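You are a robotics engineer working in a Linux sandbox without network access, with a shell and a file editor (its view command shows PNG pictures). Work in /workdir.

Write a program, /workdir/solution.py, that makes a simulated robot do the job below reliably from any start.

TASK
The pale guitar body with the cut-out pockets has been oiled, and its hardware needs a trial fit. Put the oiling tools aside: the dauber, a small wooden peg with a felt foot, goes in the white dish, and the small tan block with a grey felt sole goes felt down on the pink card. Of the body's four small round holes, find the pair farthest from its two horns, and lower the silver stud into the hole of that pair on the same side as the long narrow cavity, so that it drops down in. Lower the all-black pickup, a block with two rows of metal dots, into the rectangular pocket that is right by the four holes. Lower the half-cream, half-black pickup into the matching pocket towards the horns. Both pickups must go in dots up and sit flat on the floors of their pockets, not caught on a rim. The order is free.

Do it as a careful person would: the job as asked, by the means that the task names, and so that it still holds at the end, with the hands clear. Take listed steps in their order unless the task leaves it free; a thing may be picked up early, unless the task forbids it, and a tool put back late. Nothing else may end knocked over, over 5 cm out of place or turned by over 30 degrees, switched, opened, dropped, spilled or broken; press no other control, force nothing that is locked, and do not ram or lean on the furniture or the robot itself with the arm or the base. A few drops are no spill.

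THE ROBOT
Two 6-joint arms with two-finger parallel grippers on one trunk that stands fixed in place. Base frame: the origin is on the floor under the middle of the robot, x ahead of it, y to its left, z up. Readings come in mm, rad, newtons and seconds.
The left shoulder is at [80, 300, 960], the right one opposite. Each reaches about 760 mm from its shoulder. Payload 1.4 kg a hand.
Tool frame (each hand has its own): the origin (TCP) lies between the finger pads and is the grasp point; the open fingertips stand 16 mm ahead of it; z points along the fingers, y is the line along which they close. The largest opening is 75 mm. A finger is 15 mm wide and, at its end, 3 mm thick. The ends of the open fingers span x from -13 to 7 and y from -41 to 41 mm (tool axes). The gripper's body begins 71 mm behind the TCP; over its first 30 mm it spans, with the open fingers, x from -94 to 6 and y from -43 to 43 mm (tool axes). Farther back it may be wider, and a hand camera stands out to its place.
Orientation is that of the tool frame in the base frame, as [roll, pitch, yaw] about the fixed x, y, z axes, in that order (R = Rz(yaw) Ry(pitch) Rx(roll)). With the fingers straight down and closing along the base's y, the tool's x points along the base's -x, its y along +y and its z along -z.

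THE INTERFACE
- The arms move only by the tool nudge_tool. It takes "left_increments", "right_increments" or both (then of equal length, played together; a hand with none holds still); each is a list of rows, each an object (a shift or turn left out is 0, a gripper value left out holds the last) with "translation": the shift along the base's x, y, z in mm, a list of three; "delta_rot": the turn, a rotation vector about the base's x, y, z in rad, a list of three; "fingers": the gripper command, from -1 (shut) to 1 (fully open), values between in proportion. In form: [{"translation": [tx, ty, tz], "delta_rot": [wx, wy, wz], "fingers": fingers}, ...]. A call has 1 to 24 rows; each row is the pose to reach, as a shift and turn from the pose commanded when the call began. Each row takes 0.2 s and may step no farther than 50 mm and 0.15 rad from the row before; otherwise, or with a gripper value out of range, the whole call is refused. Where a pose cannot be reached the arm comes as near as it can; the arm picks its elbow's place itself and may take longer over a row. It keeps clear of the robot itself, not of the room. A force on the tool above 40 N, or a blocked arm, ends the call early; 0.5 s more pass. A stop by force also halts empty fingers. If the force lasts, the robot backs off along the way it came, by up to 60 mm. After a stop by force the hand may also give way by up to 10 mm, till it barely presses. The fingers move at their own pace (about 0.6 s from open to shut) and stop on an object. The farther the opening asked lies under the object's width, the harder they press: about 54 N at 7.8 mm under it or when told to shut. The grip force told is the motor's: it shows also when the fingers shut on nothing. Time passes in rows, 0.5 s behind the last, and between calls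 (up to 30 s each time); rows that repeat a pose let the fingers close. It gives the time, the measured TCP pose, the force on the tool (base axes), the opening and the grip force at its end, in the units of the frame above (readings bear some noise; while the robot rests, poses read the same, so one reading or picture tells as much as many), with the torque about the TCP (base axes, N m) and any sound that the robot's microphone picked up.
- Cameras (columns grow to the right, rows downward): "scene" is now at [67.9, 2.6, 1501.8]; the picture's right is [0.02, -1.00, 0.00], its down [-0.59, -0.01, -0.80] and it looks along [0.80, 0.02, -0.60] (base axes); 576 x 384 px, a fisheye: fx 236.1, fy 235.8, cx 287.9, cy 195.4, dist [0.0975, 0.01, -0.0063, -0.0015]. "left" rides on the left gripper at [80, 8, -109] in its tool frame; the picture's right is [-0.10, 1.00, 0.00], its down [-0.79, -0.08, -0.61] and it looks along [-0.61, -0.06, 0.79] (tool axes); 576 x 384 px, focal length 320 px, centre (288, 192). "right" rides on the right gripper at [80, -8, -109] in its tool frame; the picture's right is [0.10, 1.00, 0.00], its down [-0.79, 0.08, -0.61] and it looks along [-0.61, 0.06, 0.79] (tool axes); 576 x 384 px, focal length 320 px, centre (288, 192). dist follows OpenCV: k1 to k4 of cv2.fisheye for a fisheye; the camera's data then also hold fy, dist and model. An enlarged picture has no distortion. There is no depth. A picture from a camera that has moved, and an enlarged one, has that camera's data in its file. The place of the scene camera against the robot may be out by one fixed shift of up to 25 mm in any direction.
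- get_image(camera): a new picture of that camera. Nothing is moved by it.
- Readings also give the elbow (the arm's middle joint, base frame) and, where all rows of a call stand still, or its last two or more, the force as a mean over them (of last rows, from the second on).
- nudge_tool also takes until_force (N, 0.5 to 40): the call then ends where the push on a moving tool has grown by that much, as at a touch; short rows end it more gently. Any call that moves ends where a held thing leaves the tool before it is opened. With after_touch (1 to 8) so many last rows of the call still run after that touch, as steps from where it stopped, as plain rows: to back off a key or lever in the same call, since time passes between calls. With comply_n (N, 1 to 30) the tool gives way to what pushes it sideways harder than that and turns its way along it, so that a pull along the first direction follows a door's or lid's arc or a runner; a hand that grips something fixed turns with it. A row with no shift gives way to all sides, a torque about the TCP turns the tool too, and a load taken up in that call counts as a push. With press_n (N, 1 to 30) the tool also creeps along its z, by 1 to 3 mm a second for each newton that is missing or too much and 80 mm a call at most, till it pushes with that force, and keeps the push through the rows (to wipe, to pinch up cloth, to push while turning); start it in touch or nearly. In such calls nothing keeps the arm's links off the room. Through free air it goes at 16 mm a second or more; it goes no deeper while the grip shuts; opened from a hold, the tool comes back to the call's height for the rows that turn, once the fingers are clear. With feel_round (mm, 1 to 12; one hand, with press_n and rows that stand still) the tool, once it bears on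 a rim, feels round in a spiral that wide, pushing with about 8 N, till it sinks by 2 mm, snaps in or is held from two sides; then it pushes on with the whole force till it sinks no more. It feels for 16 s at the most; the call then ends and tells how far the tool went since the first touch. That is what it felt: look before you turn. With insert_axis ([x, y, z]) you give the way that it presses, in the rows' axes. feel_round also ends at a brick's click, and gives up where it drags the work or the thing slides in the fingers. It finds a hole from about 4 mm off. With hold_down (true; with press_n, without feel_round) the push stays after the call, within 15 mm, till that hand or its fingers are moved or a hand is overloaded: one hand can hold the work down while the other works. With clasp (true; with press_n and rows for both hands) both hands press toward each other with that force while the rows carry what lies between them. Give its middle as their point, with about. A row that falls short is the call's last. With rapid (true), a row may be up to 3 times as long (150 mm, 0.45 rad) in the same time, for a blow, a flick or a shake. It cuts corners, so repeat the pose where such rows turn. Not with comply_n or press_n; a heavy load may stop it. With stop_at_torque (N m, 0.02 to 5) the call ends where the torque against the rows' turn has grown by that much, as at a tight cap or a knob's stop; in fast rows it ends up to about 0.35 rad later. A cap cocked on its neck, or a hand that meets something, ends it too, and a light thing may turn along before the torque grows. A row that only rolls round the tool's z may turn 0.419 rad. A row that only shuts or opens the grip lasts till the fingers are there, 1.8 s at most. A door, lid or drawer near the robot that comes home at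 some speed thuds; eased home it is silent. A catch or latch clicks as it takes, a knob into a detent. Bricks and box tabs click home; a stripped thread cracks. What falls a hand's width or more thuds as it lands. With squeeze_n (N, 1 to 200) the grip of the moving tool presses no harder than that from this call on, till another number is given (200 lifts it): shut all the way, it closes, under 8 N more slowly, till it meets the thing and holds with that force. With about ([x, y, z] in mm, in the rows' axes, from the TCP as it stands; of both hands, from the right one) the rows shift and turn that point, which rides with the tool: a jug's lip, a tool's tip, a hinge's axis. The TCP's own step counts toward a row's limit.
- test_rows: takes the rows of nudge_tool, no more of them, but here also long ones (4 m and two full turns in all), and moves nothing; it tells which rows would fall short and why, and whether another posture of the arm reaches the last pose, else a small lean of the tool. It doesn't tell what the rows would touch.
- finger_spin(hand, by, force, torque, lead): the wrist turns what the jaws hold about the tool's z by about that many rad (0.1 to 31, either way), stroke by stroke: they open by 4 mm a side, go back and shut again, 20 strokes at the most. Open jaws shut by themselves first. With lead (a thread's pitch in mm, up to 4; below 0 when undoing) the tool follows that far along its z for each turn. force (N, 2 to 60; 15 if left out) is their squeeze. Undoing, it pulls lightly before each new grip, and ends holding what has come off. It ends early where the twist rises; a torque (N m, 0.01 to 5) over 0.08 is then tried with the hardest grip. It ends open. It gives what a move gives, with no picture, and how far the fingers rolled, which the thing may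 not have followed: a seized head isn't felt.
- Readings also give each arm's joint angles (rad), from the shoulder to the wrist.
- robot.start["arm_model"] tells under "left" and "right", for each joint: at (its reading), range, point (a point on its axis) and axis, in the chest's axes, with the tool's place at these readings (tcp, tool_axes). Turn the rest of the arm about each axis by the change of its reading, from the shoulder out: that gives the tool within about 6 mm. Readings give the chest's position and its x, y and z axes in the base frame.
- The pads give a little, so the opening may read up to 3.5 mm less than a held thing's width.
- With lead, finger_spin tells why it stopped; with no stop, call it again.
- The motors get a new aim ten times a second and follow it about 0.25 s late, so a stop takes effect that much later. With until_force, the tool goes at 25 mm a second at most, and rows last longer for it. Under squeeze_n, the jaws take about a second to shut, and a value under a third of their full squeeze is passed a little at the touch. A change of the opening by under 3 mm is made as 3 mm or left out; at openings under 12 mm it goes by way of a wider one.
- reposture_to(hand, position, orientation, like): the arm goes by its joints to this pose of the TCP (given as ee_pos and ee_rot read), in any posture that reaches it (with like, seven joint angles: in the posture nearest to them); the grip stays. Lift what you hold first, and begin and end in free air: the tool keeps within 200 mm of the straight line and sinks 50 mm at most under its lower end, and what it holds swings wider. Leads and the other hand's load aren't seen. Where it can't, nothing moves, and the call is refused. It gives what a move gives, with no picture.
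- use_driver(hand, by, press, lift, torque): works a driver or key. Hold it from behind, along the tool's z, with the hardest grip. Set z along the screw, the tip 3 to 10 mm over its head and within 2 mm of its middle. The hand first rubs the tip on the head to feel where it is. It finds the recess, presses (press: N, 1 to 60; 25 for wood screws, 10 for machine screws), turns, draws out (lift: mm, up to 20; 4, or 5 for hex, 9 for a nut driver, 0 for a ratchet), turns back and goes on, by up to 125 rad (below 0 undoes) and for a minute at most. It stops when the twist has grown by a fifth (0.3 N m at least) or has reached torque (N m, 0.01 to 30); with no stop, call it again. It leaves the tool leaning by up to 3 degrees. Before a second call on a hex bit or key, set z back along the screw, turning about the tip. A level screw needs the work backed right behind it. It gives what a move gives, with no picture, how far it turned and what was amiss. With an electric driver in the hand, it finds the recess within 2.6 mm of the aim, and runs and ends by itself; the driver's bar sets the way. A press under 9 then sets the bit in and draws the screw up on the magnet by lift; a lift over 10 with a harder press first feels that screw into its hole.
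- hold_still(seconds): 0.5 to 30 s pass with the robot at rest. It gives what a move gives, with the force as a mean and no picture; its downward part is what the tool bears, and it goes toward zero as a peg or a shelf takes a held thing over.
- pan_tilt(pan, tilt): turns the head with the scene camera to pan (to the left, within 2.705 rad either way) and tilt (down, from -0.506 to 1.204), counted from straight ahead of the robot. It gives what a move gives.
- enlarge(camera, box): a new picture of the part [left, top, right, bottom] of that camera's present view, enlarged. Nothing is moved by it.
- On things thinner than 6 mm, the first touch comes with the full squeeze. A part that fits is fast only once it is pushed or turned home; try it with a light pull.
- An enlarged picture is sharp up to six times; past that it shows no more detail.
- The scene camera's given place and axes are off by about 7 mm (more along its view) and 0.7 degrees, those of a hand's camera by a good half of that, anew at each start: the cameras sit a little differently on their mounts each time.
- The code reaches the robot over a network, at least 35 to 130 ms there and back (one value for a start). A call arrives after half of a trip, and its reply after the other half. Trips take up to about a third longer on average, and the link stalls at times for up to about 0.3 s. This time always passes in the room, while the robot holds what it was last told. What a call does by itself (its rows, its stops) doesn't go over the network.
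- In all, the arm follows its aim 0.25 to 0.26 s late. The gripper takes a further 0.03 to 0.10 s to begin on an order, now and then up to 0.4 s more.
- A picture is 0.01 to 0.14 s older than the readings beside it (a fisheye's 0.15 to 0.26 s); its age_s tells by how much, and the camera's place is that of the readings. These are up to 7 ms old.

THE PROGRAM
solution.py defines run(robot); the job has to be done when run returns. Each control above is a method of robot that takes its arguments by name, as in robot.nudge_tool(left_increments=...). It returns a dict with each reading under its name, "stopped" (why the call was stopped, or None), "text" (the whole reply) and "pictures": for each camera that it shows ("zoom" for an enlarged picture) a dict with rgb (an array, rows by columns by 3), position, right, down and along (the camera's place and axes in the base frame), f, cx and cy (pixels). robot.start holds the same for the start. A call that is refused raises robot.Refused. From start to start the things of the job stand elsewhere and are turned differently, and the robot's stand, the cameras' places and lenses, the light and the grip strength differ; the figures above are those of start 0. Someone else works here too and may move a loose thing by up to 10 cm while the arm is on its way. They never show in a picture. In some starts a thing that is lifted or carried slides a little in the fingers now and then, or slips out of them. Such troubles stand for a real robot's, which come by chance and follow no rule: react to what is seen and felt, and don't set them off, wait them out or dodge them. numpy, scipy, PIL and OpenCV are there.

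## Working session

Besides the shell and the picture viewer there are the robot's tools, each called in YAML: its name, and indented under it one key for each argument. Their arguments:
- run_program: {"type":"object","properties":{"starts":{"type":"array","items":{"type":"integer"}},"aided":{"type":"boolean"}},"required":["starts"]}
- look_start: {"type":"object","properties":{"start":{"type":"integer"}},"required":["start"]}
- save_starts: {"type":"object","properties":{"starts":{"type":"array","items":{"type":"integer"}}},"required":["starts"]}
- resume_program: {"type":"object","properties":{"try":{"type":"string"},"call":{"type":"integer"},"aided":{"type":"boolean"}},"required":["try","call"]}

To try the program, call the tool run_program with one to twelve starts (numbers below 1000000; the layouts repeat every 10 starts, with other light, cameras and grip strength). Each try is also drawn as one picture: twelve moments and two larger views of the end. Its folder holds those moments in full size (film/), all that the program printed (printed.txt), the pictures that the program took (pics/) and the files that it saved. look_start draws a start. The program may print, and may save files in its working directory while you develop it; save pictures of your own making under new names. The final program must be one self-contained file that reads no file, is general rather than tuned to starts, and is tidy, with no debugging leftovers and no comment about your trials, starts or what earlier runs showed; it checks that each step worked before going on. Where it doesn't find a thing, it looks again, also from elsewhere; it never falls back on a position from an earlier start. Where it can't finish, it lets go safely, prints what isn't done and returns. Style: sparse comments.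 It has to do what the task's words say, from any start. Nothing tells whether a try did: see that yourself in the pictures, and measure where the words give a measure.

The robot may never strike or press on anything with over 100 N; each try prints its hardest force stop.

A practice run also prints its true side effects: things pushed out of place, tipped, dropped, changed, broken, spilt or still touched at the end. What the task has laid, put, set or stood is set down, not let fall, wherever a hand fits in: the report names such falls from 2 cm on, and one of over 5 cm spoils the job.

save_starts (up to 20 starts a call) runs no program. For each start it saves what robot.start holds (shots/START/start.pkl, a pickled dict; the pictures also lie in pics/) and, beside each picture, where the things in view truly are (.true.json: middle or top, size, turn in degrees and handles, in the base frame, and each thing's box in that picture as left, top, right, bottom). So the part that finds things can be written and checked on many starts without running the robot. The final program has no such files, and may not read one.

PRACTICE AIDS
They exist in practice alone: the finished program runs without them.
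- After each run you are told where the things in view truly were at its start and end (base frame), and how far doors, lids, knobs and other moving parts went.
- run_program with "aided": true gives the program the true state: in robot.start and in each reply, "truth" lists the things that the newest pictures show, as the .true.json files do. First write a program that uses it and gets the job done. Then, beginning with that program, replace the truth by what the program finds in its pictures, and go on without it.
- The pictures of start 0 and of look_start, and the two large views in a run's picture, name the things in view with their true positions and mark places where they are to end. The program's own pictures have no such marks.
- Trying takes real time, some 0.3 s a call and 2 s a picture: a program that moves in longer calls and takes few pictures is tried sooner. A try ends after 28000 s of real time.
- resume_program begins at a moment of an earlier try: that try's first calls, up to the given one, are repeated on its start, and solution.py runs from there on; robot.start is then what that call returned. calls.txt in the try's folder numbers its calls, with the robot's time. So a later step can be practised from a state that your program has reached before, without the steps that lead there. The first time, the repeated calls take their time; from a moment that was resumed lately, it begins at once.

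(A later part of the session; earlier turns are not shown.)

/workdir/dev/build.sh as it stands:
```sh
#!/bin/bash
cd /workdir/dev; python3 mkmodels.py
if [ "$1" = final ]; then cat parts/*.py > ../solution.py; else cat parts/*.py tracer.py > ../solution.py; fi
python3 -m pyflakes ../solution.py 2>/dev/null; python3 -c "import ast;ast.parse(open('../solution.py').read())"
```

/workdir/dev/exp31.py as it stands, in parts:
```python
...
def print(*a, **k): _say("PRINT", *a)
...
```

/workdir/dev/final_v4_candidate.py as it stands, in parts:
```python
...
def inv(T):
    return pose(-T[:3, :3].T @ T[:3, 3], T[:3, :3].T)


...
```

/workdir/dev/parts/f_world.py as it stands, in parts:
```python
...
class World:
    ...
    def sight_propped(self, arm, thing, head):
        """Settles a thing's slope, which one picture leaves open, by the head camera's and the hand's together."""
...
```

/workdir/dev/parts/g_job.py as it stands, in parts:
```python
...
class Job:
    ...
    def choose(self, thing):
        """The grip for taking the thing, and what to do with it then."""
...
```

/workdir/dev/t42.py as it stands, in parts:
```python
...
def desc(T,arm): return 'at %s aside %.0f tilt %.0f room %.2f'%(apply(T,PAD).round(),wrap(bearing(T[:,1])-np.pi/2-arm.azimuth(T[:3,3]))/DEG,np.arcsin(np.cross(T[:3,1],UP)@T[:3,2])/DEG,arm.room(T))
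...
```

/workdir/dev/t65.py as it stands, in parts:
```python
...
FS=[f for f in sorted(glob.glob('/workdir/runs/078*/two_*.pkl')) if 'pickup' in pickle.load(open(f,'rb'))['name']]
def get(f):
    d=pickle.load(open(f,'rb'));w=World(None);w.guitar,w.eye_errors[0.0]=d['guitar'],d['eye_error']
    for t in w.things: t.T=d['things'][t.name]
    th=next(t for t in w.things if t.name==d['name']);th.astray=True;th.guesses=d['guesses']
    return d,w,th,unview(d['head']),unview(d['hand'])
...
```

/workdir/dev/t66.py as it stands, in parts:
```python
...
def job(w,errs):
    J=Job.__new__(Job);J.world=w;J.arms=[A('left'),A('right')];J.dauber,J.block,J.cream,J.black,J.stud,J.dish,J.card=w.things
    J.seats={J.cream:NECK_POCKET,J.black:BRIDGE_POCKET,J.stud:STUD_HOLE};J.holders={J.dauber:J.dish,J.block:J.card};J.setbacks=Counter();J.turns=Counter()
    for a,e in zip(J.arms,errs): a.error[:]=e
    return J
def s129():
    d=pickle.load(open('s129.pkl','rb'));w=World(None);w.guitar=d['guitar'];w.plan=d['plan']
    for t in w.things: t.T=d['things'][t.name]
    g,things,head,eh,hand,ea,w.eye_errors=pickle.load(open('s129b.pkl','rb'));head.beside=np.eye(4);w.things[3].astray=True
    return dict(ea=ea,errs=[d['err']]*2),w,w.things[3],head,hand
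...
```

```bash
cd /workdir/dev; ./build.sh final; awk 'length>120' ../solution.py | wc -l; cp ../solution.py final_v5_candidate.py; cat parts/g_job.py | sed -n 1,330p
```

```text
0


# ---------------------------------------------------------------- choosing grips

Grip = namedtuple("Grip", "cost arm tool width")
NO_GRIP = Grip(np.inf, None, None, 0)
TILTS, SWINGS = np.arange(15, 56, 2.5) * DEG, np.arange(-60, 61, 5) * DEG
LOOKOUTS = (-130, 520, 45), (-260, 380, 0), (-230, 230, 0), (-200, 140, 30)  # from the guitar: x, y, degrees inward


def opening(width):
    return min(width + 18, 75)


def strain(world, heights, arm, tool, body):
    """What it costs to have the hand there, for want of reach or of clearance."""
    room = min(arm.room(tool), arm.room(raised(tool, 15)) + 0.05)
    clear = world.clearance(heights, apply(tool, body)) if room > 0.1 else -1
    return 8 * max(0.45 - room, 0) + 0.3 * max(6 - clear, 0) if clear >= 2 else np.inf


def grips(world, heights, arms, thing, T, opened=opening, kinds=None):
    """The best grip on a thing at T for each arm, pair of faces and tilt of the hand."""
    point = apply(T, thing.grip_height * UP)
    found = {}
    for arm, (angle, width, short) in itertools.product(arms, kinds or thing.grips):
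        azimuth, body = arm.azimuth(point), arm.body(opened(width))
        if thing.period:
            headings = bearing(T[:, 0]) + angle + np.array([0, np.pi])
        else:
            headings = azimuth + np.arange(-60, 61, 15) * DEG
        for heading, tilt in itertools.product(headings, TILTS):
            aside = abs(wrap(heading - azimuth))
            if aside > 110 * DEG:
                continue
            tool = pose(point - short * turn(heading * UP)[:, 0], hand_axes(heading, tilt)) @ pose(-PAD)
            cost = strain(world, heights, arm, tool, body) + 0.4 * aside ** 2 + 2 * (tilt - 30 * DEG) ** 2
            cost += 0.5 * (width > 60) + 0.02 * short
            key = arm.side, angle, short, tilt
            if cost < found.get(key, NO_GRIP).cost:
                found[key] = Grip(cost, arm, tool, width)
    return found


def pinches(world, heights, arm, thing):
    """Grips on a tipped thing that close along one of its own axes."""
    shape, axes, size = thing.shape, thing.T[:3, :3].T, thing.shape.points.max(0) * [2, 2, 1]
    lines = [(shape.middle, *line, 0) for line in zip(axes, size)]
    rises = (0, 3, 6, 10) if thing.period else (0, 3, 6)
    if not thing.period:
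        lines[:2] = [(solid.mean(0), unit(np.cross(axes[2], UP)), np.ptp(solid[:, 0]), 0)
                     for solid, _, _ in shape.solids]
    if thing.propped:  # its highest corner may be all that stands out
        corner = np.sign(axes[:, 2]) * np.maximum(size / 2 - 12, 0)
        lines += [(shape.middle + corner * others, *line, 1) for others, *line in zip(1 - np.eye(3), axes, size)]
    for (point, axis, width, risk), sign, tilt, rise in itertools.product(lines, (1, -1), SWINGS, rises):
        if abs(axis[2]) < 0.6:
            level = hand_axes(bearing(sign * axis) - np.pi / 2, tilt)
            rolled = turn(np.arcsin(sign * axis[2]) * np.cross(level[:, 1], UP)) @ level
            tool = pose(apply(thing.T, point) + rise * UP, rolled) @ pose(-PAD)
            cost = strain(world, heights, arm, tool, arm.body(opening(width))) + 0.5 * tilt ** 2 + 0.05 * rise
            if cost < np.inf:
                yield Grip(cost + risk, arm, tool, width)


def stands(world, heights, arm):
    """For each tilt and heading of the hand, the pose over bare bench that strains it least."""
    bare = (widened(world.taken(heights), 20) == 0) & (np.abs(world.grid - arm.shoulder - [420, 0, 0]) < 150).all(2)
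    near = bare & (np.linalg.norm(world.grid - arm.shoulder, axis=2) < 445)  # only there can the hand tilt backward
    spots = np.vstack([world.grid[::12, ::12][bare[::12, ::12]], world.grid[::4, ::4][near[::4, ::4]]])
    body = arm.body(75)
    space = 2 * cv2.distanceTransform(np.uint8(heights <= BENCH + 3), cv2.DIST_L2, 3)
    heights = heights + 20 * (heights > BENCH + 3)

    def rated(spot, aside, tilt):
        tool = pose(spot + 35 * UP, hand_axes(arm.azimuth(spot) + aside * DEG, tilt)) @ pose(-PAD)
        return strain(world, heights, arm, tool, body), tool
    cramps = [min(rated(spot, 0, 50 * DEG)[0], 2) - min(space[world.cell(spot)], 130) / 100 for spot in spots]
    for tilt, aside in itertools.product(SWINGS, (0, -65, 65, -90, 90)) if cramps else ():
        costs, tools = zip(*(rated(spot, aside, tilt) for spot in spots))
        if min(costs) < np.inf:
            yield tools[np.add(costs, cramps).argmin()]


def rightings(world, heights, arm, thing, haste):
    """Ways to set a tipped thing down so that it settles upright, or else so that it can be righted from there."""
    size = thing.shape.points.max(0)
    limits = 0.7 * np.arctan2(2 * size[1], size[2]), 17 * DEG, 17 * DEG
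    for pick, stand in itertools.product(pinches(world, heights, arm, thing), stands(world, heights, arm)):
        T = stand @ inv(pick.tool) @ thing.T
        quarters = round(lean_of(T) / (90 * DEG))
        askew = abs(lean_of(T) - quarters * 90 * DEG) / limits[quarters]
        if askew < 1:
            place = raised(stand, BENCH - apply(T, thing.shape.points)[:, 2].min())
            outward = turn(arm.azimuth(T[:3, 3]) * UP)[:, 0] @ T[:3, :3]
            headfirst = outward[2] if thing.period else abs(outward[2])  # blocks rise best foot outward, pegs sideways
            ahead = 0, 6.5 + 2 * headfirst, 10 + 2 * abs(outward[0])
            cost = pick.cost + strain(world, heights, arm, place, arm.body(pick.width + 12)) + 2 * askew
            on_edge = 10 * (1 - np.abs(T[2, :3]).max()) if thing.period else 0
            yield cost + on_edge + haste * ahead[quarters], pick, place


def cheapest(found):
    return min(found, key=lambda grip: grip.cost, default=NO_GRIP)


def pairing(picks, places):
    """The cheapest pair of grips that agree in arm, faces and tilt, with its cost."""
    pairs = [(pick.cost + places[key].cost, pick, places[key]) for key, pick in picks.items() if key in places]
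    return min(pairs, key=lambda pair: pair[0], default=(np.inf, None, None))


# ---------------------------------------------------------------- the job

class Job:
    def __init__(self, robot):
        self.robot = robot
        self.world = World(robot)
        self.arms = [Arm(robot, side) for side in ("left", "right")]
        self.dauber, self.block, self.cream, self.black, self.stud, self.dish, self.card = self.world.things
        self.seats = {self.cream: NECK_POCKET, self.black: BRIDGE_POCKET, self.stud: STUD_HOLE}
        self.play = {self.cream: 3.0, self.black: 3.0, self.stud: 0.35}
        self.holders = {self.dauber: self.dish, self.block: self.card}
        self.order = [self.dauber, self.block, self.cream, self.black, self.stud]
        self.setbacks, self.misses, self.turns = Counter(), Counter(), Counter()

    def goal(self, thing):
        if thing in self.seats:
            return self.world.guitar @ self.seats[thing]
        holder = self.holders[thing]
        return raised(holder.T, 2 if holder is self.card else 3.5)

    def started(self, thing):
        """Whether this is the stud, and it sticks in its hole."""
        if thing is not self.stud or thing.T is None:
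            return False
        return thing.T[2, 3] < TOP - 3 and np.linalg.norm((thing.T - self.goal(thing))[:2, 3]) < 8

    def release_pose(self, thing, goal):
        """Where the thing is let go: the fingers have no room in a pocket or a hole."""
        return raised(goal, {self.stud: 26, self.cream: 12, self.black: 12}.get(thing, 0))

    def relays(self, thing, heights, picks, places, offsets):
        """Ways by a bare spot of the bench or of the guitar's top, where the thing can be taken anew."""
        world = self.world
        supports = [(BENCH, widened(world.taken(heights), 4), np.arange(560, 380, -5))]
        if thing.period:  # broad enough to bridge the holes
            supports.append((TOP, widened(np.uint8(heights != TOP), 4), np.arange(440, 620, 5)))
        foot = box(np.linspace(-1, 1, 9), np.linspace(-1, 1, 5), [0]) * thing.shape.points.max(0)
        ys = world.guitar[1, 3] + offsets
        options = []
        for (level, taken, xs), y, yaw in itertools.product(supports, ys, np.arange(0, 180, 20) * DEG):
            spots = (pose((x, y, level), yaw * UP) for x in xs)
            spot = next((T for T in spots if not taken[world.cell(apply(T, foot))].any()), None)
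            if spot is not None:
                between = grips(world, heights, self.arms, thing, spot)
                first, second = pairing(picks, between), pairing(between, places)
                options.append((first[0] + second[0], *first[1:], spot))
        return options

    def drags(self, thing, heights):
        """Ways to draw a thing over the bench, pinched at any angle, to where it can be taken squarely."""
        world, points = self.world, apply(thing.T, thing.shape.points)
        base = min(points[:, 2].max() - thing.shape.points[:, 2].max(), points[:, 2].min())
        T = pose([*points.mean(0)[:2], base], bearing(thing.T[:, 0]) * UP)  # as if it stood upright
        kinds = [(a, np.ptp(points @ T[:3, :3] @ turn(a * UP)[:, 1]), 0) for a in np.arange(0, 180, 15) * DEG]
        picks = [grip._replace(cost=grip.cost + rise / 5) for rise in (0, 5.5) for grip in
                 self.wary(thing, grips(world, heights, self.arms, thing, raised(T, rise), kinds=kinds)).values()]
        yield 2 * cheapest(picks).cost + 4, cheapest(picks), np.zeros(3)  # the pinch alone turns it square to the hand
        front = apply(world.guitar, GUITAR_EDGES[0])[:, 0].min()  # the bench is sure to reach that far
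        for course, length in itertools.product(np.arange(80, 281, 20) * DEG, (30, 60, 90)):
            way = np.linspace(0, length, 10)[1:, None, None] * turn(course * UP)[:, 0]
            if heights[world.cell(points + way)].max() <= BENCH and (points + way)[..., 0].min() > front:
                pinch = cheapest(one for one in picks if one.arm.room(pose(way[-1, 0]) @ one.tool) > 0.1
                                 and world.clearance(heights, apply(one.tool, one.arm.body(75)) + way) > 2)
                after = cheapest(grips(world, heights, self.arms, thing, pose(way[-1, 0]) @ T).values())
                yield pinch.cost + after.cost + length / 300, pinch, way[-1, 0]

    def wary(self, thing, found):
        """The grips, with those of a kind that has failed made dearer."""
        return {key: grip._replace(cost=grip.cost + 0.3 * self.setbacks[thing, grip.arm, grip.width])
                for key, grip in found.items()}

    def choose(self, thing):
        """The grip for taking the thing, and what to do with it then."""
        world = self.world
        heights = world.heights(2, but=thing)
        if self.started(thing):  # held by its head's rim, it goes all the way with the fingers clear of the wood
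            pick = cheapest(grips(world, heights, self.arms, thing, raised(thing.T, 6.2)).values())
            if pick.arm is None:
                raise Failed("no arm can push the stud down")
            return pick, partial(self.press_home, pick.arm)
        if thing.astray and lean_of(thing.T) > 8 * DEG:
            haste = 1 + 0.5 * self.turns[thing]  # or an easy way that gains nothing would be taken again and again
            options = [(cost + 0.5 * self.setbacks[thing, arm, pick.width], pick, place)
                       for arm in self.arms for cost, pick, place in rightings(world, heights, arm, thing, haste)]
            cost, pick, place = min(options, key=lambda option: option[0], default=(np.inf, None, None))
            if cost < np.inf:
                return pick, partial(self.lay, pick.arm, place)
            cost, pinch, shift = min(self.drags(thing, heights), key=lambda option: option[0])
            if cost == np.inf:
                raise Failed(f"no arm can right the {thing.name}")
            return pinch, partial(self.drag, pinch.arm, shift)
        picks = self.wary(thing, grips(world, heights, self.arms, thing, thing.T))
        if thing in (self.cream, self.black) and cheapest(picks.values()).cost > 2:
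            cost, pinch, shift = min(self.drags(thing, heights), key=lambda option: option[0])
            if cost < cheapest(picks.values()).cost:
                return pinch, partial(self.drag, pinch.arm, shift)
        goal = self.release_pose(thing, self.goal(thing))
        eased = heights - 4 * (thing in self.seats)
        options = []
        for degrees in (0, 15, -15, 30, -30, 45, -45, 60, -60, 75, -75, 90) if thing is self.block else (0,):
            turned = goal @ pose(rot=degrees * DEG * UP)
            places = self.wary(thing, grips(world, eased, self.arms, thing, turned, lambda width: width + 8))
            cost, pick, place = pairing(picks, places)
            options.append((cost + abs(degrees) / 60, pick, place, None))
        for bearable, offsets in ((1.5, np.r_[-130:171:20]), (8, np.r_[-400:-190:40, 240:450:40])):
            if min(option[0] for option in options) > bearable:
                options += [(cost + 1, *rest) for cost, *rest in self.relays(thing, heights, picks, places, offsets)]
        cost, pick, place, spot = min(options, key=lambda option: option[0])
        if pick is None or cost == np.inf:
            raise Failed(f"no arm can bring the {thing.name} to its place")
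        return pick, partial(self.put, place, spot)

    def cross(self, arm, goal, gap=None):
        """Takes the hand to a pose, just high enough above all that is known to stand on the way."""
        world = self.world
        heights = world.heights(12, but=arm.held)
        points = arm.body(max(arm.gap, gap or 0))
        if arm.held:
            points = np.vstack([points, apply(arm.hold, arm.held.shape.points)])
        start = arm.tool
        for level in min(start[2, 3], goal[2, 3]) + np.arange(0, 200, 8):
            ends = [arm.eased(raised(T, max(level - T[2, 3], 0))) for T in (start, goal)]
            way = [ends[0], *arm.path(*ends, 10)]
            if min(world.clearance(heights, apply(T, points)) for T in way) > 30:
                break
        if level > start[2, 3] + 3:
            arm.move(ends[0], step=20)
            arm.settle(ends[0], 8, 5, 3 * DEG, 2)
        arm.move(ends[1], gap=gap)
        if level > goal[2, 3] + 3:
            arm.move(arm.eased(goal), step=20)

    def take(self, thing, grip):
        world, arm = self.world, grip.arm
        relative = inv(thing.T) @ grip.tool

        def approach(height):
            return arm.above(thing.T @ relative, height)

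        def sight(reach):
            return world.sight_thing(arm, thing, world.hand_view(arm, apply(thing.T, 1.2 * thing.shape.points)), reach)

        def lost():
            if not self.started(thing):
                thing.T = None
            return Failed(f"the {thing.name} is not where it was")
        self.cross(arm, approach(55), opening(grip.width))
        world.sight_guitar(arm, [world.hand_view(arm)])
        if not sight(12):
            raise lost()
        arm.settle(approach(22), 2, 3, tries=3)
        if not sight(5) and not thing.astray:  # seen edge-on, a tipped thing may match its model badly
            raise lost()
        arm.move(approach(4), step=8)
        sight(3)
        if not arm.settle(approach(0), 1.0, 1.2, tries=4) and not arm.settle(approach(0), 2.2, 2.2, 1.5 * DEG, 4):
            raise Failed(f"the fingers do not get round the {thing.name}")
        hold = inv(arm.tool) @ thing.T
        arm.set_gap(0)
        widths = [width for _, width, _ in thing.grips]
        thinnest = min(grip.width, *widths, thing.shape.points[:, 2].max())
        least = grip.width if grip.width in widths else thinnest  # pinched askew, it may turn square
        if not least - 5 < arm.gap < grip.width + 2.5:
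            arm.set_gap(opening(grip.width))
            raise Failed(f"the fingers did not close on the {thing.name}")
        arm.held, arm.origin = thing, thing.T
        arm.hold = arm.first_hold = pose((0, -apply(hold @ relative, PAD)[1], 0)) @ hold

    def look(self, arm, goal):
        """Measures the held thing against the fingers, and the hand against the guitar if that is in view."""
        world, thing = self.world, arm.held
        points = np.vstack([apply(T, thing.shape.points) for T in (arm.tool @ arm.hold, goal)])
        views = [world.hand_view(arm), world.hand_view(arm, points)]
        world.sight_held(arm, views[1])
        seen = world.sight_guitar(arm, views)
        thing.T = arm.tool @ arm.hold
        return seen

    def sunk(self, arm, mouth):
        """Looks how far the held thing's foot is below the guitar's top."""
        if not self.look(arm, mouth):
            raise Failed("the guitar body is not where it was")
        return TOP - arm.held.T[2, 3]

    def hover(self, arm, aim, lengthwise, sideways):
        """Steers the held thing by sight till it hangs level just over the aim, within these tolerances."""
        for _ in range(10):
            self.sunk(arm, aim)
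            miss = twist_between(arm.held.T, aim)
            aside = miss[:3] @ arm.tool[:3, 1]
            skew = np.linalg.norm(miss[3:]) > 1.2 * DEG
            if miss[2] > -5 and np.linalg.norm(miss[:2]) < lengthwise and abs(aside) < sideways and not skew:
                return True
            step = 0.8 * np.r_[miss[:2], max(miss[2] + 3, -8), miss[3:] * skew]
            arm.move(nudged(arm.held.T, step) @ inv(arm.hold))
        return False

    def lift_clear(self, arm, mouth):
        for _ in range(7):
            arm.move(raised(arm.tool, min(TOP + 10 - arm.held.T[2, 3], 12)))
            if self.sunk(arm, mouth) < -6:
                return
        raise Failed(f"the {arm.held.name} is caught")

    def insert_pickup(self, arm, mouth, width):
        """Lowers the pickup into its pocket as far as the fingers can go without touching the wood."""
        thing, hand = arm.held, arm.body(width + 10)
        heights = self.world.heights(10, but=thing)
        ahead = np.cross(arm.tool[:3, 1], UP)
        for offset in (0, -1.3, 1.3, 0, -2.6, 2.6):  # sight is least sure along its own line
            if not self.hover(arm, pose(offset * ahead) @ mouth, 1.15, 1.15):
                continue
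            down, inside = 4.5 + thing.T[2, 3] - TOP, False
            for push in range(6):
                arm.move(raised(arm.tool, -min(down, 9)))
                sunk = self.sunk(arm, mouth)
                spare = min(self.world.clearance(heights, apply(arm.tool, hand)) - 2.5, 15 - sunk)
                inside = (inside or sunk > 2.5) and lean_of(thing.T) < 4 * DEG
```

```bash
cd /workdir/dev; cat parts/g_job.py | sed -n 330,575p; cat t64.py; cat t66.py; cat drop.py exp31.py
```

```text
                inside = (inside or sunk > 2.5) and lean_of(thing.T) < 4 * DEG
                if inside and spare > -1.5 and (spare < 2 or push > 1 and sunk > 4):
                    return
                if not inside and (push or sunk > 2.5):
                    break
                down = spare if inside else 4.5 - sunk
            self.lift_clear(arm, mouth)
        raise Failed(f"the {thing.name} does not go into its pocket")

    def start_stud(self, arm, mouth):
        """Lets the stud's tip weave lightly over the snug hole, and pushes it in far enough to stand by itself."""
        left = arm.tool[:3, 1]
        ahead = np.cross(left, UP)
        rows = np.arange(-2, 109)
        weave = (np.outer(np.interp(rows, (0, 104, 108), (0, 7.5, 4)), ahead)
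                 + np.outer(np.interp(rows, np.r_[0, 4:104:8, 104], np.r_[0, 3.2 * (-1) ** np.arange(13), 0]), left))
        offsets = ((0, 0), (0, 0), (0, 0), (-1.5, 1), (1.5, -1), (-1.5, -1), (1.5, 1))
        for (farther, aside), deeper in zip(2 * offsets, itertools.cycle((2, 3.5, 1))):
            self.hover(arm, pose((farther - 3) * ahead + aside * left) @ mouth, 1.5, 0.7)
            touching = raised(arm.reading, TOP - deeper - self.stud.T[2, 3])
            descent = [(T, 0) for T in arm.path(arm.reading, touching, 2)]
            arm.press(8, 3, descent + [(pose(shift) @ touching, 0.7) for shift in weave])
            sunk, gain = self.sunk(arm, mouth), np.inf
            for force in (11, 12, 13, 14):  # in doubt, push on: pulling it out of the hole swings it in the fingers
                if -2 < sunk < 6.3 and (sunk > 2 or gain > 1):
                    arm.press(force, 4)
                    gain = self.sunk(arm, mouth) - sunk
                    sunk += gain
            if sunk >= 6.3:
                return
            self.lift_clear(arm, mouth)
            self.world.sight_swing(arm)
        raise Failed("the stud does not go into its hole")

    def press_home(self, arm):
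        goal = self.goal(self.stud)
        height = self.stud.T[2, 3] - goal[2, 3]
        for force in (10, 12, 12, 13, 13, 14):
            arm.press(force, min(height, 6))
            before, height = height, TOP - goal[2, 3] - self.sunk(arm, arm.held.T)
            if height < 0.7 or height < 3 and before - height < 0.4:
                break
        self.let_go(arm, self.stud.T)
        self.world.sight_seated(arm, self.stud, self.play[self.stud])

    def drag(self, arm, shift):
        arm.move(pose(shift + 2 * UP) @ arm.tool, step=6)
        self.let_go(arm, pose(shift) @ arm.origin)

    def set_down(self, arm, goal):
        """Lowers the held thing till it stands."""
        def height():
            return (arm.tool @ arm.hold)[2, 3] - goal[2, 3]
        arm.settle(raised(goal, max(height() - 12, 6)) @ inv(arm.hold), 2, 4, tries=3)
        stalls = 0
        for _ in range(8):
            before = height()
            if before < 0:
                return
            arm.move(raised(goal, -1.5 if before < 9 else 5) @ inv(arm.hold), step=8)
            stalls = stalls + 1 if before - height() < 0.7 else 0
            if stalls and height() < (3 if stalls == 1 else 14):  # it may have slid down in the fingers unseen
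                return
        raise Failed(f"the {arm.held.name} does not go down")

    def lay(self, arm, place):
        """Turns the held thing with the hand, sets it on the bench and lets it settle there."""
        self.cross(arm, raised(place, 25))
        arm.check_grip()
        if arm.held:
            self.world.sight_guitar(arm, [self.world.hand_view(arm)])
            self.set_down(arm, place @ arm.hold)
            self.turns[arm.held] += 1
            self.let_go(arm, None)

    def put(self, grip, spot=None):
        """Brings the held thing to its goal, or to the given spot, and lets it go."""
        world, arm, thing = self.world, grip.arm, grip.arm.held
        holder = self.holders.get(thing) if spot is None else None
        seated = spot is None and holder is None
        goal = self.goal(thing) if spot is None else spot
        spin = wrap(bearing((grip.tool @ arm.hold)[:, 0]) - bearing(goal[:, 0]))
        goal = goal @ pose(rot=(np.round(spin / np.pi) * np.pi if thing.period and not holder else spin) * UP)
        rim = TOP if seated else BENCH + DISH_HEIGHT if holder is self.dish else goal[2, 3]
        mouth = raised(goal, rim - goal[2, 3])
        self.cross(arm, arm.above(mouth @ inv(arm.hold), 18))
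        if seated and thing is self.stud:
            self.start_stud(arm, mouth)
            goal = thing.T
        elif seated:
            self.insert_pickup(arm, mouth, grip.width)
        else:
            self.look(arm, mouth)
            if holder:
                if not world.sight_thing(arm, holder, world.hand_view(arm), 15):
                    raise Failed(f"the {holder.name} is not where it was")
                goal = pose(self.goal(thing)[:3, 3], goal[:3, :3])
            self.set_down(arm, goal)
        self.let_go(arm, goal)
        if seated and thing is not self.stud:
            world.sight_seated(arm, thing, self.play[thing])

    def let_go(self, arm, T):
        wide = min(arm.gap + 12, 75)
        arm.set_gap(wide)
        for _ in range(3):
            if arm.gap < wide - 4:  # hemmed in, the fingers would drag what they press against
                arm.set_gap(0)
                arm.move(raised(arm.tool, 5))
                arm.set_gap(wide)
        arm.held.T, arm.held = T, None
        arm.move(arm.above(arm.tool, 25), step=10)

    def put_back(self, arm):
        """Sets the held thing down where it was taken, unless it is the stud and sticks in its hole."""
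        if self.started(arm.held):
            self.let_go(arm, arm.held.T)
        else:
            self.cross(arm, raised(arm.origin, 18) @ inv(arm.hold))
            self.set_down(arm, arm.origin)
            self.let_go(arm, arm.origin)

    def withdraw(self, arm):
        """Frees the hand and takes it out of the way."""
        for chances in range(4, -1, -1):
            try:
                if arm.held:
                    arm.check_grip()
                if arm.held and chances > 1:
                    self.put_back(arm)
                elif arm.held:
                    self.let_go(arm, arm.tool @ arm.hold)
                arm.move(arm.above(arm.tool, 50), step=15)
                arm.park()
                return
            except Failed as why:
                print(why)

    def calibrate(self):
        for arm in self.arms:
            if not arm.calibrated:
                try:
                    self.world.calibrate(arm)
                finally:
                    self.withdraw(arm)

    def seek(self, thing):
        """Looks with the hands' cameras, from the side and from the front, for a thing that the head does not find."""
        self.calibrate()
        for arm in self.arms:
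            try:
                for x, y, heading in LOOKOUTS:
                    at = self.world.guitar[:3, 3] + [x, y * arm.sign, 130]
                    self.cross(arm, arm.eased(pose(at, hand_axes(-heading * arm.sign * DEG, 10 * DEG))), 75)
                    if self.world.scout(arm, thing):
                        return
            finally:
                self.withdraw(arm)
        raise Failed(f"the {thing.name} is not to be seen")

    def examine(self, thing):
        """Looks at a propped thing with a hand's camera, across the head camera's line of sight."""
        world, spot = self.world, apply(thing.T, thing.shape.middle)
        heights, options = world.heights(10), []
        for arm, aside, tilt in itertools.product(self.arms, np.arange(-60, 61, 20) * DEG, TILTS[::3]):
            heading = arm.azimuth(spot) + aside
            tool = arm.above(pose(spot, hand_axes(heading, tilt)), 70)
            cost = strain(world, heights, arm, tool, arm.body(75)) + abs(np.cos(heading - bearing(spot))) + 2 * tilt
            options.append((cost, arm, tool))
        cost, arm, tool = min(options, key=lambda option: option[0])
        if cost < np.inf:
            head = world.head_view(spot, 110)
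            try:
                self.cross(arm, tool, 75)
                world.sight_propped(arm, thing, head)
            finally:
                self.withdraw(arm)

    def locate(self):
        self.world.review(self.seats)
        for thing in self.world.things:
            if thing.T is None and self.misses[thing] < 2:
                try:
                    self.seek(thing)
                except Failed as why:
                    print(why)
                    self.misses[thing] += 1
                    thing.astray = bool(thing.grips)

    def attempt(self, thing):
        self.calibrate()
        if thing.propped:
            self.examine(thing)
        pick, sequel = self.choose(thing)
        try:
            self.take(thing, pick)
            sequel()
        except Failed as why:
            print(why)
            self.setbacks[thing, pick.arm, pick.width] += 1
        finally:
            self.withdraw(pick.arm)

    def in_place(self, thing):
        if thing.T is None or self.holders.get(thing, thing).T is None:
            return False
        miss = inv(self.goal(thing)) @ thing.T
        across = self.play.get(thing, 11) + 3
        height = 1.6 if thing is self.stud else 5
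        return np.linalg.norm(miss[:2, 3]) < across and abs(miss[2, 3]) < height and lean_of(miss) < 4 * DEG

    def work(self):
        for arm in self.arms:
            arm.travel(pose(arm.reading[:3, 3] + [-15, 0, 110], arm.reading[:3, :3]))
            arm.park()
        tries = dict.fromkeys(self.order, 16)
        while True:
            self.locate()
            thing = next((thing for thing in self.order if tries[thing] > 0 and not self.in_place(thing)), None)
            if thing is None:
                return
            if thing.T is None or self.holders.get(thing, thing).T is None:
                tries[thing] -= 4
                continue
            tries[thing] -= 1
            self.order.sort(key=lambda one: one is not thing)  # if it falls, it may lie in the way of the others
            try:
                self.attempt(thing)
            except Failed as why:  # there may be a way once the others are gone
                print(why)
                tries[thing] -= 2
                self.order.sort(key=lambda one: one is thing)


def run(robot):
    job = Job(robot)
    try:
        job.work()
    except (Failed, robot.Refused) as why:
        print(why)
    undone = [thing.name for thing in job.order if not job.in_place(thing)]
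    print("Not in place: " + ", ".join(undone) if undone else "Everything is in place.")
from t42 import *
d=pickle.load(open('s129.pkl','rb'))
J=Job.__new__(Job);w=J.world=World(None);w.guitar=d['guitar'];w.plan=d['plan']
for t in w.things: t.T=d['things'][t.name]
J.arms=[A('left'),A('right')];J.dauber,J.block,J.cream,J.black,J.stud,J.dish,J.card=w.things
J.seats={J.cream:NECK_POCKET,J.black:BRIDGE_POCKET,J.stud:STUD_HOLE};J.holders={J.dauber:J.dish,J.block:J.card};J.setbacks=Counter()
for a in J.arms: a.error[:]=d['err']
th=J.black;th.astray=True
g,things,head,eh,hand,ea,w.eye_errors=pickle.load(open('s129b.pkl','rb'));head.beside=np.eye(4)
class FA: tool=ea;mount=np.eye(4)
w.sight_guitar=lambda *a:True;w.hand_view=lambda *a:hand;th.guesses=[th.T]
t0=time.time();w.sight_fallen(FA,th,head);print(time.time()-t0,apply(th.T,th.shape.middle),lean_of(th.T)/DEG,np.arcsin(th.T[2,0])/DEG)
H=w.heights(2,but=th);print([len(list(pinches(w,H,a,th))) for a in J.arms])
t0=time.time();p,s=J.choose(th);print(s.func.__name__,p.arm.side,p.width,p.cost,desc(p.tool,p.arm),'->',desc(s.args[1],p.arm),time.time()-t0)
T=s.args[1]@inv(p.tool)@th.T;print(T)
from t65 import *
def job(w,errs):
    J=Job.__new__(Job);J.world=w;J.arms=[A('left'),A('right')];J.dauber,J.block,J.cream,J.black,J.stud,J.dish,J.card=w.things
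    J.seats={J.cream:NECK_POCKET,J.black:BRIDGE_POCKET,J.stud:STUD_HOLE};J.holders={J.dauber:J.dish,J.block:J.card};J.setbacks=Counter();J.turns=Counter()
    for a,e in zip(J.arms,errs): a.error[:]=e
    return J
def s129():
    d=pickle.load(open('s129.pkl','rb'));w=World(None);w.guitar=d['guitar'];w.plan=d['plan']
    for t in w.things: t.T=d['things'][t.name]
    g,things,head,eh,hand,ea,w.eye_errors=pickle.load(open('s129b.pkl','rb'));head.beside=np.eye(4);w.things[3].astray=True
    return dict(ea=ea,errs=[d['err']]*2),w,w.things[3],head,hand
def one(f):
    cv2.setNumThreads(1)
    seed=0
    if isinstance(f,int): seed=f;d,w,th,head,hand=s129()
    else: d,w,th,head,hand=get(f)
    rng0=np.random.default_rng;np.random.default_rng=lambda s:rng0(seed)
    class FA: tool=d['ea'];mount=np.eye(4)
    w.sight_guitar=lambda *a:True;w.hand_view=lambda *a:hand;T0=th.T;t0=time.time()
    w.sight_propped(FA,th,head);np.random.default_rng=rng0
    J=job(w,d['errs']);got=[];J.cross=lambda arm,tool,gap:got.append(desc(tool,arm)+' '+arm.side);J.withdraw=lambda a:0;w.head_view=lambda *a:0;w.sight_propped=lambda *a:0;J.examine(th)
    print(str(f)[-15:],'%.0fs'%(time.time()-t0),apply(th.T,th.shape.middle),th.T[2,:3],'was',T0[2,:3],got,flush=True)
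    return [crop(w,th,head,head.told@w.eye_error,[th.T]),crop(w,th,hand,d['ea'],[th.T])]
if __name__=='__main__':
    L=[0,1,2,3]+[f for f in FS if any(k in f for k in ('210/two_1','210/two_2','212/two_2','215/two_2'))]
    mont(sum(mp.Pool(2).map(one,L,1),[]),'/workdir/m.png',4)


# ======== experiment: let things fall while they are carried
_rng = [None]; _drops = Counter(); _pending = [None]; _fell = []
DROPS = 1
NAMES = {"dauber": "felt oil dauber", "felt block": "felt waxing block", "cream and black pickup": "cream striped pickup", "black pickup": "black pickup", "stud": "bridge stud"}
WHICH = set(NAMES)
_cross = Job.cross
def cross(self, arm, goal, gap=None):
    if _rng[0] is None: _rng[0] = np.random.default_rng(int(abs(self.world.guitar[:3, 3].sum()) * 1000))
    th = arm.held
    if th and th.name in WHICH and _drops[th] < DROPS and not getattr(self, "_out", 0):
        _drops[th] += 1
        _pending[0] = (arm.tool[:3, 3].copy(), _rng[0].uniform(0.05, 0.95) * np.linalg.norm((goal - arm.tool)[:2, 3]))
    try: return _cross(self, arm, goal, gap)
    finally: _pending[0] = None
Job.cross = cross
_send = Arm.send
def send(self, poses, gap=None):
    if _pending[0] is not None and self.held:
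        at, far = _pending[0]
        k = next((k for k, T in enumerate(poses) if np.linalg.norm(self.corrected(T)[:2, 3] - at[:2]) > far), None)
        if k is not None:
            _pending[0] = None
            poses = poses[:k + 2]
            aims, self.slack = self.aims(poses)
            rows = [{"translation": t[:3].tolist(), "delta_rot": t[3:].tolist()} for t in (twist_between(self.reading, a) for a in aims)]
            for r in rows[max(k - 1, 0):]: r["fingers"] = float(min((self.gap + 5) / 37.5 - 1, 1))
            self.state = self.robot.nudge_tool(**{self.side + "_increments": rows})
            _fell.append((self.held, self.tool))
            self.command(self.reading, [self.reading] * 2); self.command(self.reading, [self.reading] * 2, 0)
            raise Failed("DROP")
    return _send(self, poses, gap)
Arm.send = send
def _true(job, th):
    t = job.robot.get_image(camera="scene").get("truth") or []
    if isinstance(t, dict): t = t["things"]
    return next((x for x in t if x["name"] == NAMES[th.name]), None)


# ======== experiment: let the pickups fall near their pockets
LIMIT = {"cream and black pickup": 1, "black pickup": 2}
WHICH = set()
_aim = [None]
_put = Job.put
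def put(self, grip, spot=None):
    _aim[0] = spot is None and _drops[grip.arm.held] < LIMIT.get(grip.arm.held.name, 0)
    try: return _put(self, grip, spot)
    finally: _aim[0] = None
Job.put = put
def cross(self, arm, goal, gap=None):
    if _rng[0] is None: _rng[0] = np.random.default_rng(int(abs(self.world.guitar[:3, 3].sum()) * 1000))
    if arm.held and _aim[0]:
        _aim[0] = None; _drops[arm.held] += 1
        d = np.linalg.norm((goal - arm.tool)[:2, 3])
        _pending[0] = (arm.tool[:3, 3].copy(), max(d - _rng[0].uniform(22, 65), 0.3 * d))
    try: return _cross(self, arm, goal, gap)
    finally: _pending[0] = None
Job.cross = cross
_init = Job.__init__
def init(self, robot):
    _init(self, robot); self.order.remove(self.stud); _J[0] = self
_J = [None]
Job.__init__ = init
def _truth_of(job, th):
    g = job.robot.get_image(camera="scene").get("truth") or []
    g = g["things"] if isinstance(g, dict) else g
    t, g = (next((x for x in g if x["name"] == n), None) for n in (NAMES[th.name], "guitar body"))
    if t and g: return dict(t, at=np.array(t["centre"]) + (job.world.guitar[:3, 3] - g["centre"]) * [1, 1, 0])
_choose = Job.choose
def choose(self, th):
    if th.astray or _drops[th]:
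        t = _truth_of(self, th)
        if t: _say("PRINT TRUE", th.name[:6], "tilt", t["tilt"], "at", apply(inv(self.world.guitar), t["at"]), "est %.0f" % (lean_of(th.T) / DEG), "err", apply(th.T, th.shape.middle) - t["at"])
        _print(th.name[:5], t and t["tilt"], end="; ")
    return _choose(self, th)
Job.choose = choose
_sf = World.sight_fallen; _ex = Job.examine; _k = [0]; _t = [None]
def examine(self, th):
    _t[0] = _truth_of(self, th); return _ex(self, th)
Job.examine = examine
def sight_fallen(self, arm, th, head):
    got = []; hv = self.hand_view; before = th.T; things = {t.name: t.T for t in self.things}
    self.hand_view = lambda *a: (got.append(hv(*a)), got[-1])[1]
    try: _sf(self, arm, th, head)
    finally: del self.hand_view
    _k[0] += 1
    _pk.dump(dict(name=th.name, guitar=self.guitar, eye_error=self.eye_error, things=things, guesses=th.guesses, head=_pack(head), hand=_pack(got[-1]), wide=_pack(got[0]), ea=arm.tool @ arm.mount, true=_t[0], after=th.T, plan=_pack(self.plan), tint=np.float16(self.plan.tint), errs=[a.error for a in _J[0].arms]), open("two_%d.pkl" % _k[0], "wb"))
    _say("PRINT TWO", _k[0], th.name[:6], before is not None and _rel(before), "->", th.T is not None and _rel(th.T))
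World.sight_fallen = sight_fallen
def print(*a, **k): _say("PRINT", *a)
_run2 = run
def run(robot):
    _run2(robot); _print("UNDONE", [t.name for t in _J[0].order if not _J[0].in_place(t)])
```

```bash
cd /workdir/dev; cat > t67.py <<'E'
from t66 import *
def go(f):
    cv2.setNumThreads(1)
    if isinstance(f,int): d,w,th,head,hand=s129()
    else: d,w,th,head,hand=get(f)
    class FA: tool=d['ea'];mount=np.eye(4)
    w.sight_guitar=lambda *a:True;w.hand_view=lambda *a:hand
    if th.propped: w.sight_propped(FA,th,head)
    J=job(w,d['errs']);t0=time.time()
    try:
        p,s=J.choose(th)
        print(str(f)[-15:],th.propped,s.func.__name__,p.arm.side,round(p.width,1),round(p.cost,2),desc(p.tool,p.arm),'%.0fs'%(time.time()-t0), (s.args[1]@inv(p.tool)@th.T)[2,:3] if s.func.__name__=='lay' else '',flush=True)
    except Failed as e: print(str(f)[-15:],'FAIL',e,flush=True)
if __name__=='__main__':
    L=[0]+[f for f in FS if any(k in f for k in ('210/two_1','210/two_2','212/two_2','215/two_2'))]
    mp.Pool(2).map(go,L,1)
E
time python3 t67.py; ls /workdir/runs 2>/dev/null | tail -3; ls /workdir | head -30
```

```text
0 True lay right 18.4 1.69 at [558. -51. 958.] aside -19 tilt 35 room 0.49 27s [ 0.04  1.   -0.  ]
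078_start215
078_start218
078_start219
dev
m.png
m0.png
m1.png
m2.png
pics
runs
shots
solution.py
start0multiprocessing.pool.RemoteTraceback: 
"""
Traceback (most recent call last):
  File "/workdir/dev/t67.py", line 11, in go
    p,s=J.choose(th)
        ~~~~~~~~^^^^
  File "/workdir/dev/parts/g_job.py", line 196, in choose
    for arm in self.arms for cost, pick, place in rightings(world, heights, arm, thing, haste)]
                                                  ~~~~~~~~~^^^^^^^^^^^^^^^^^^^^^^^^^^^^^^^^^^^
  File "/workdir/dev/parts/g_job.py", line 89, in rightings
    for pick, stand in itertools.product(pinches(world, heights, arm, thing), stands(world, heights, arm)):
                       ~~~~~~~~~~~~~~~~~^^^^^^^^^^^^^^^^^^^^^^^^^^^^^^^^^^^^^^^^^^^^^^^^^^^^^^^^^^^^^^^^^^
  File "/workdir/dev/parts/g_job.py", line 68, in stands
    bare = (widened(world.taken(heights), 20) == 0) & (np.abs(world.grid - arm.shoulder - [420, 0, 0]) < 150).all(2)
                    ~~~~~~~~~~~^^^^^^^^^
  File "/workdir/dev/parts/f_world.py", line 40, in taken
    tint = self.plan.sample(self.plan.tint, self.plan.pixels(apply(inv(self.plan.told), self.grid)))
           ^^^^^^^^^^^^^^^^
AttributeError: 'NoneType' object has no attribute 'sample'
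"""

The above exception was the direct cause of the following exception:

Traceback (most recent call last):
  File "/workdir/dev/t67.py", line 16, in <module>
    mp.Pool(2).map(go,L,1)
    ~~~~~~~~~~~~~~^^^^^^^^
AttributeError: 'NoneType' object has no attribute 'sample'

real	0m44.222s
user	0m56.249s
sys	0m0.401s
```

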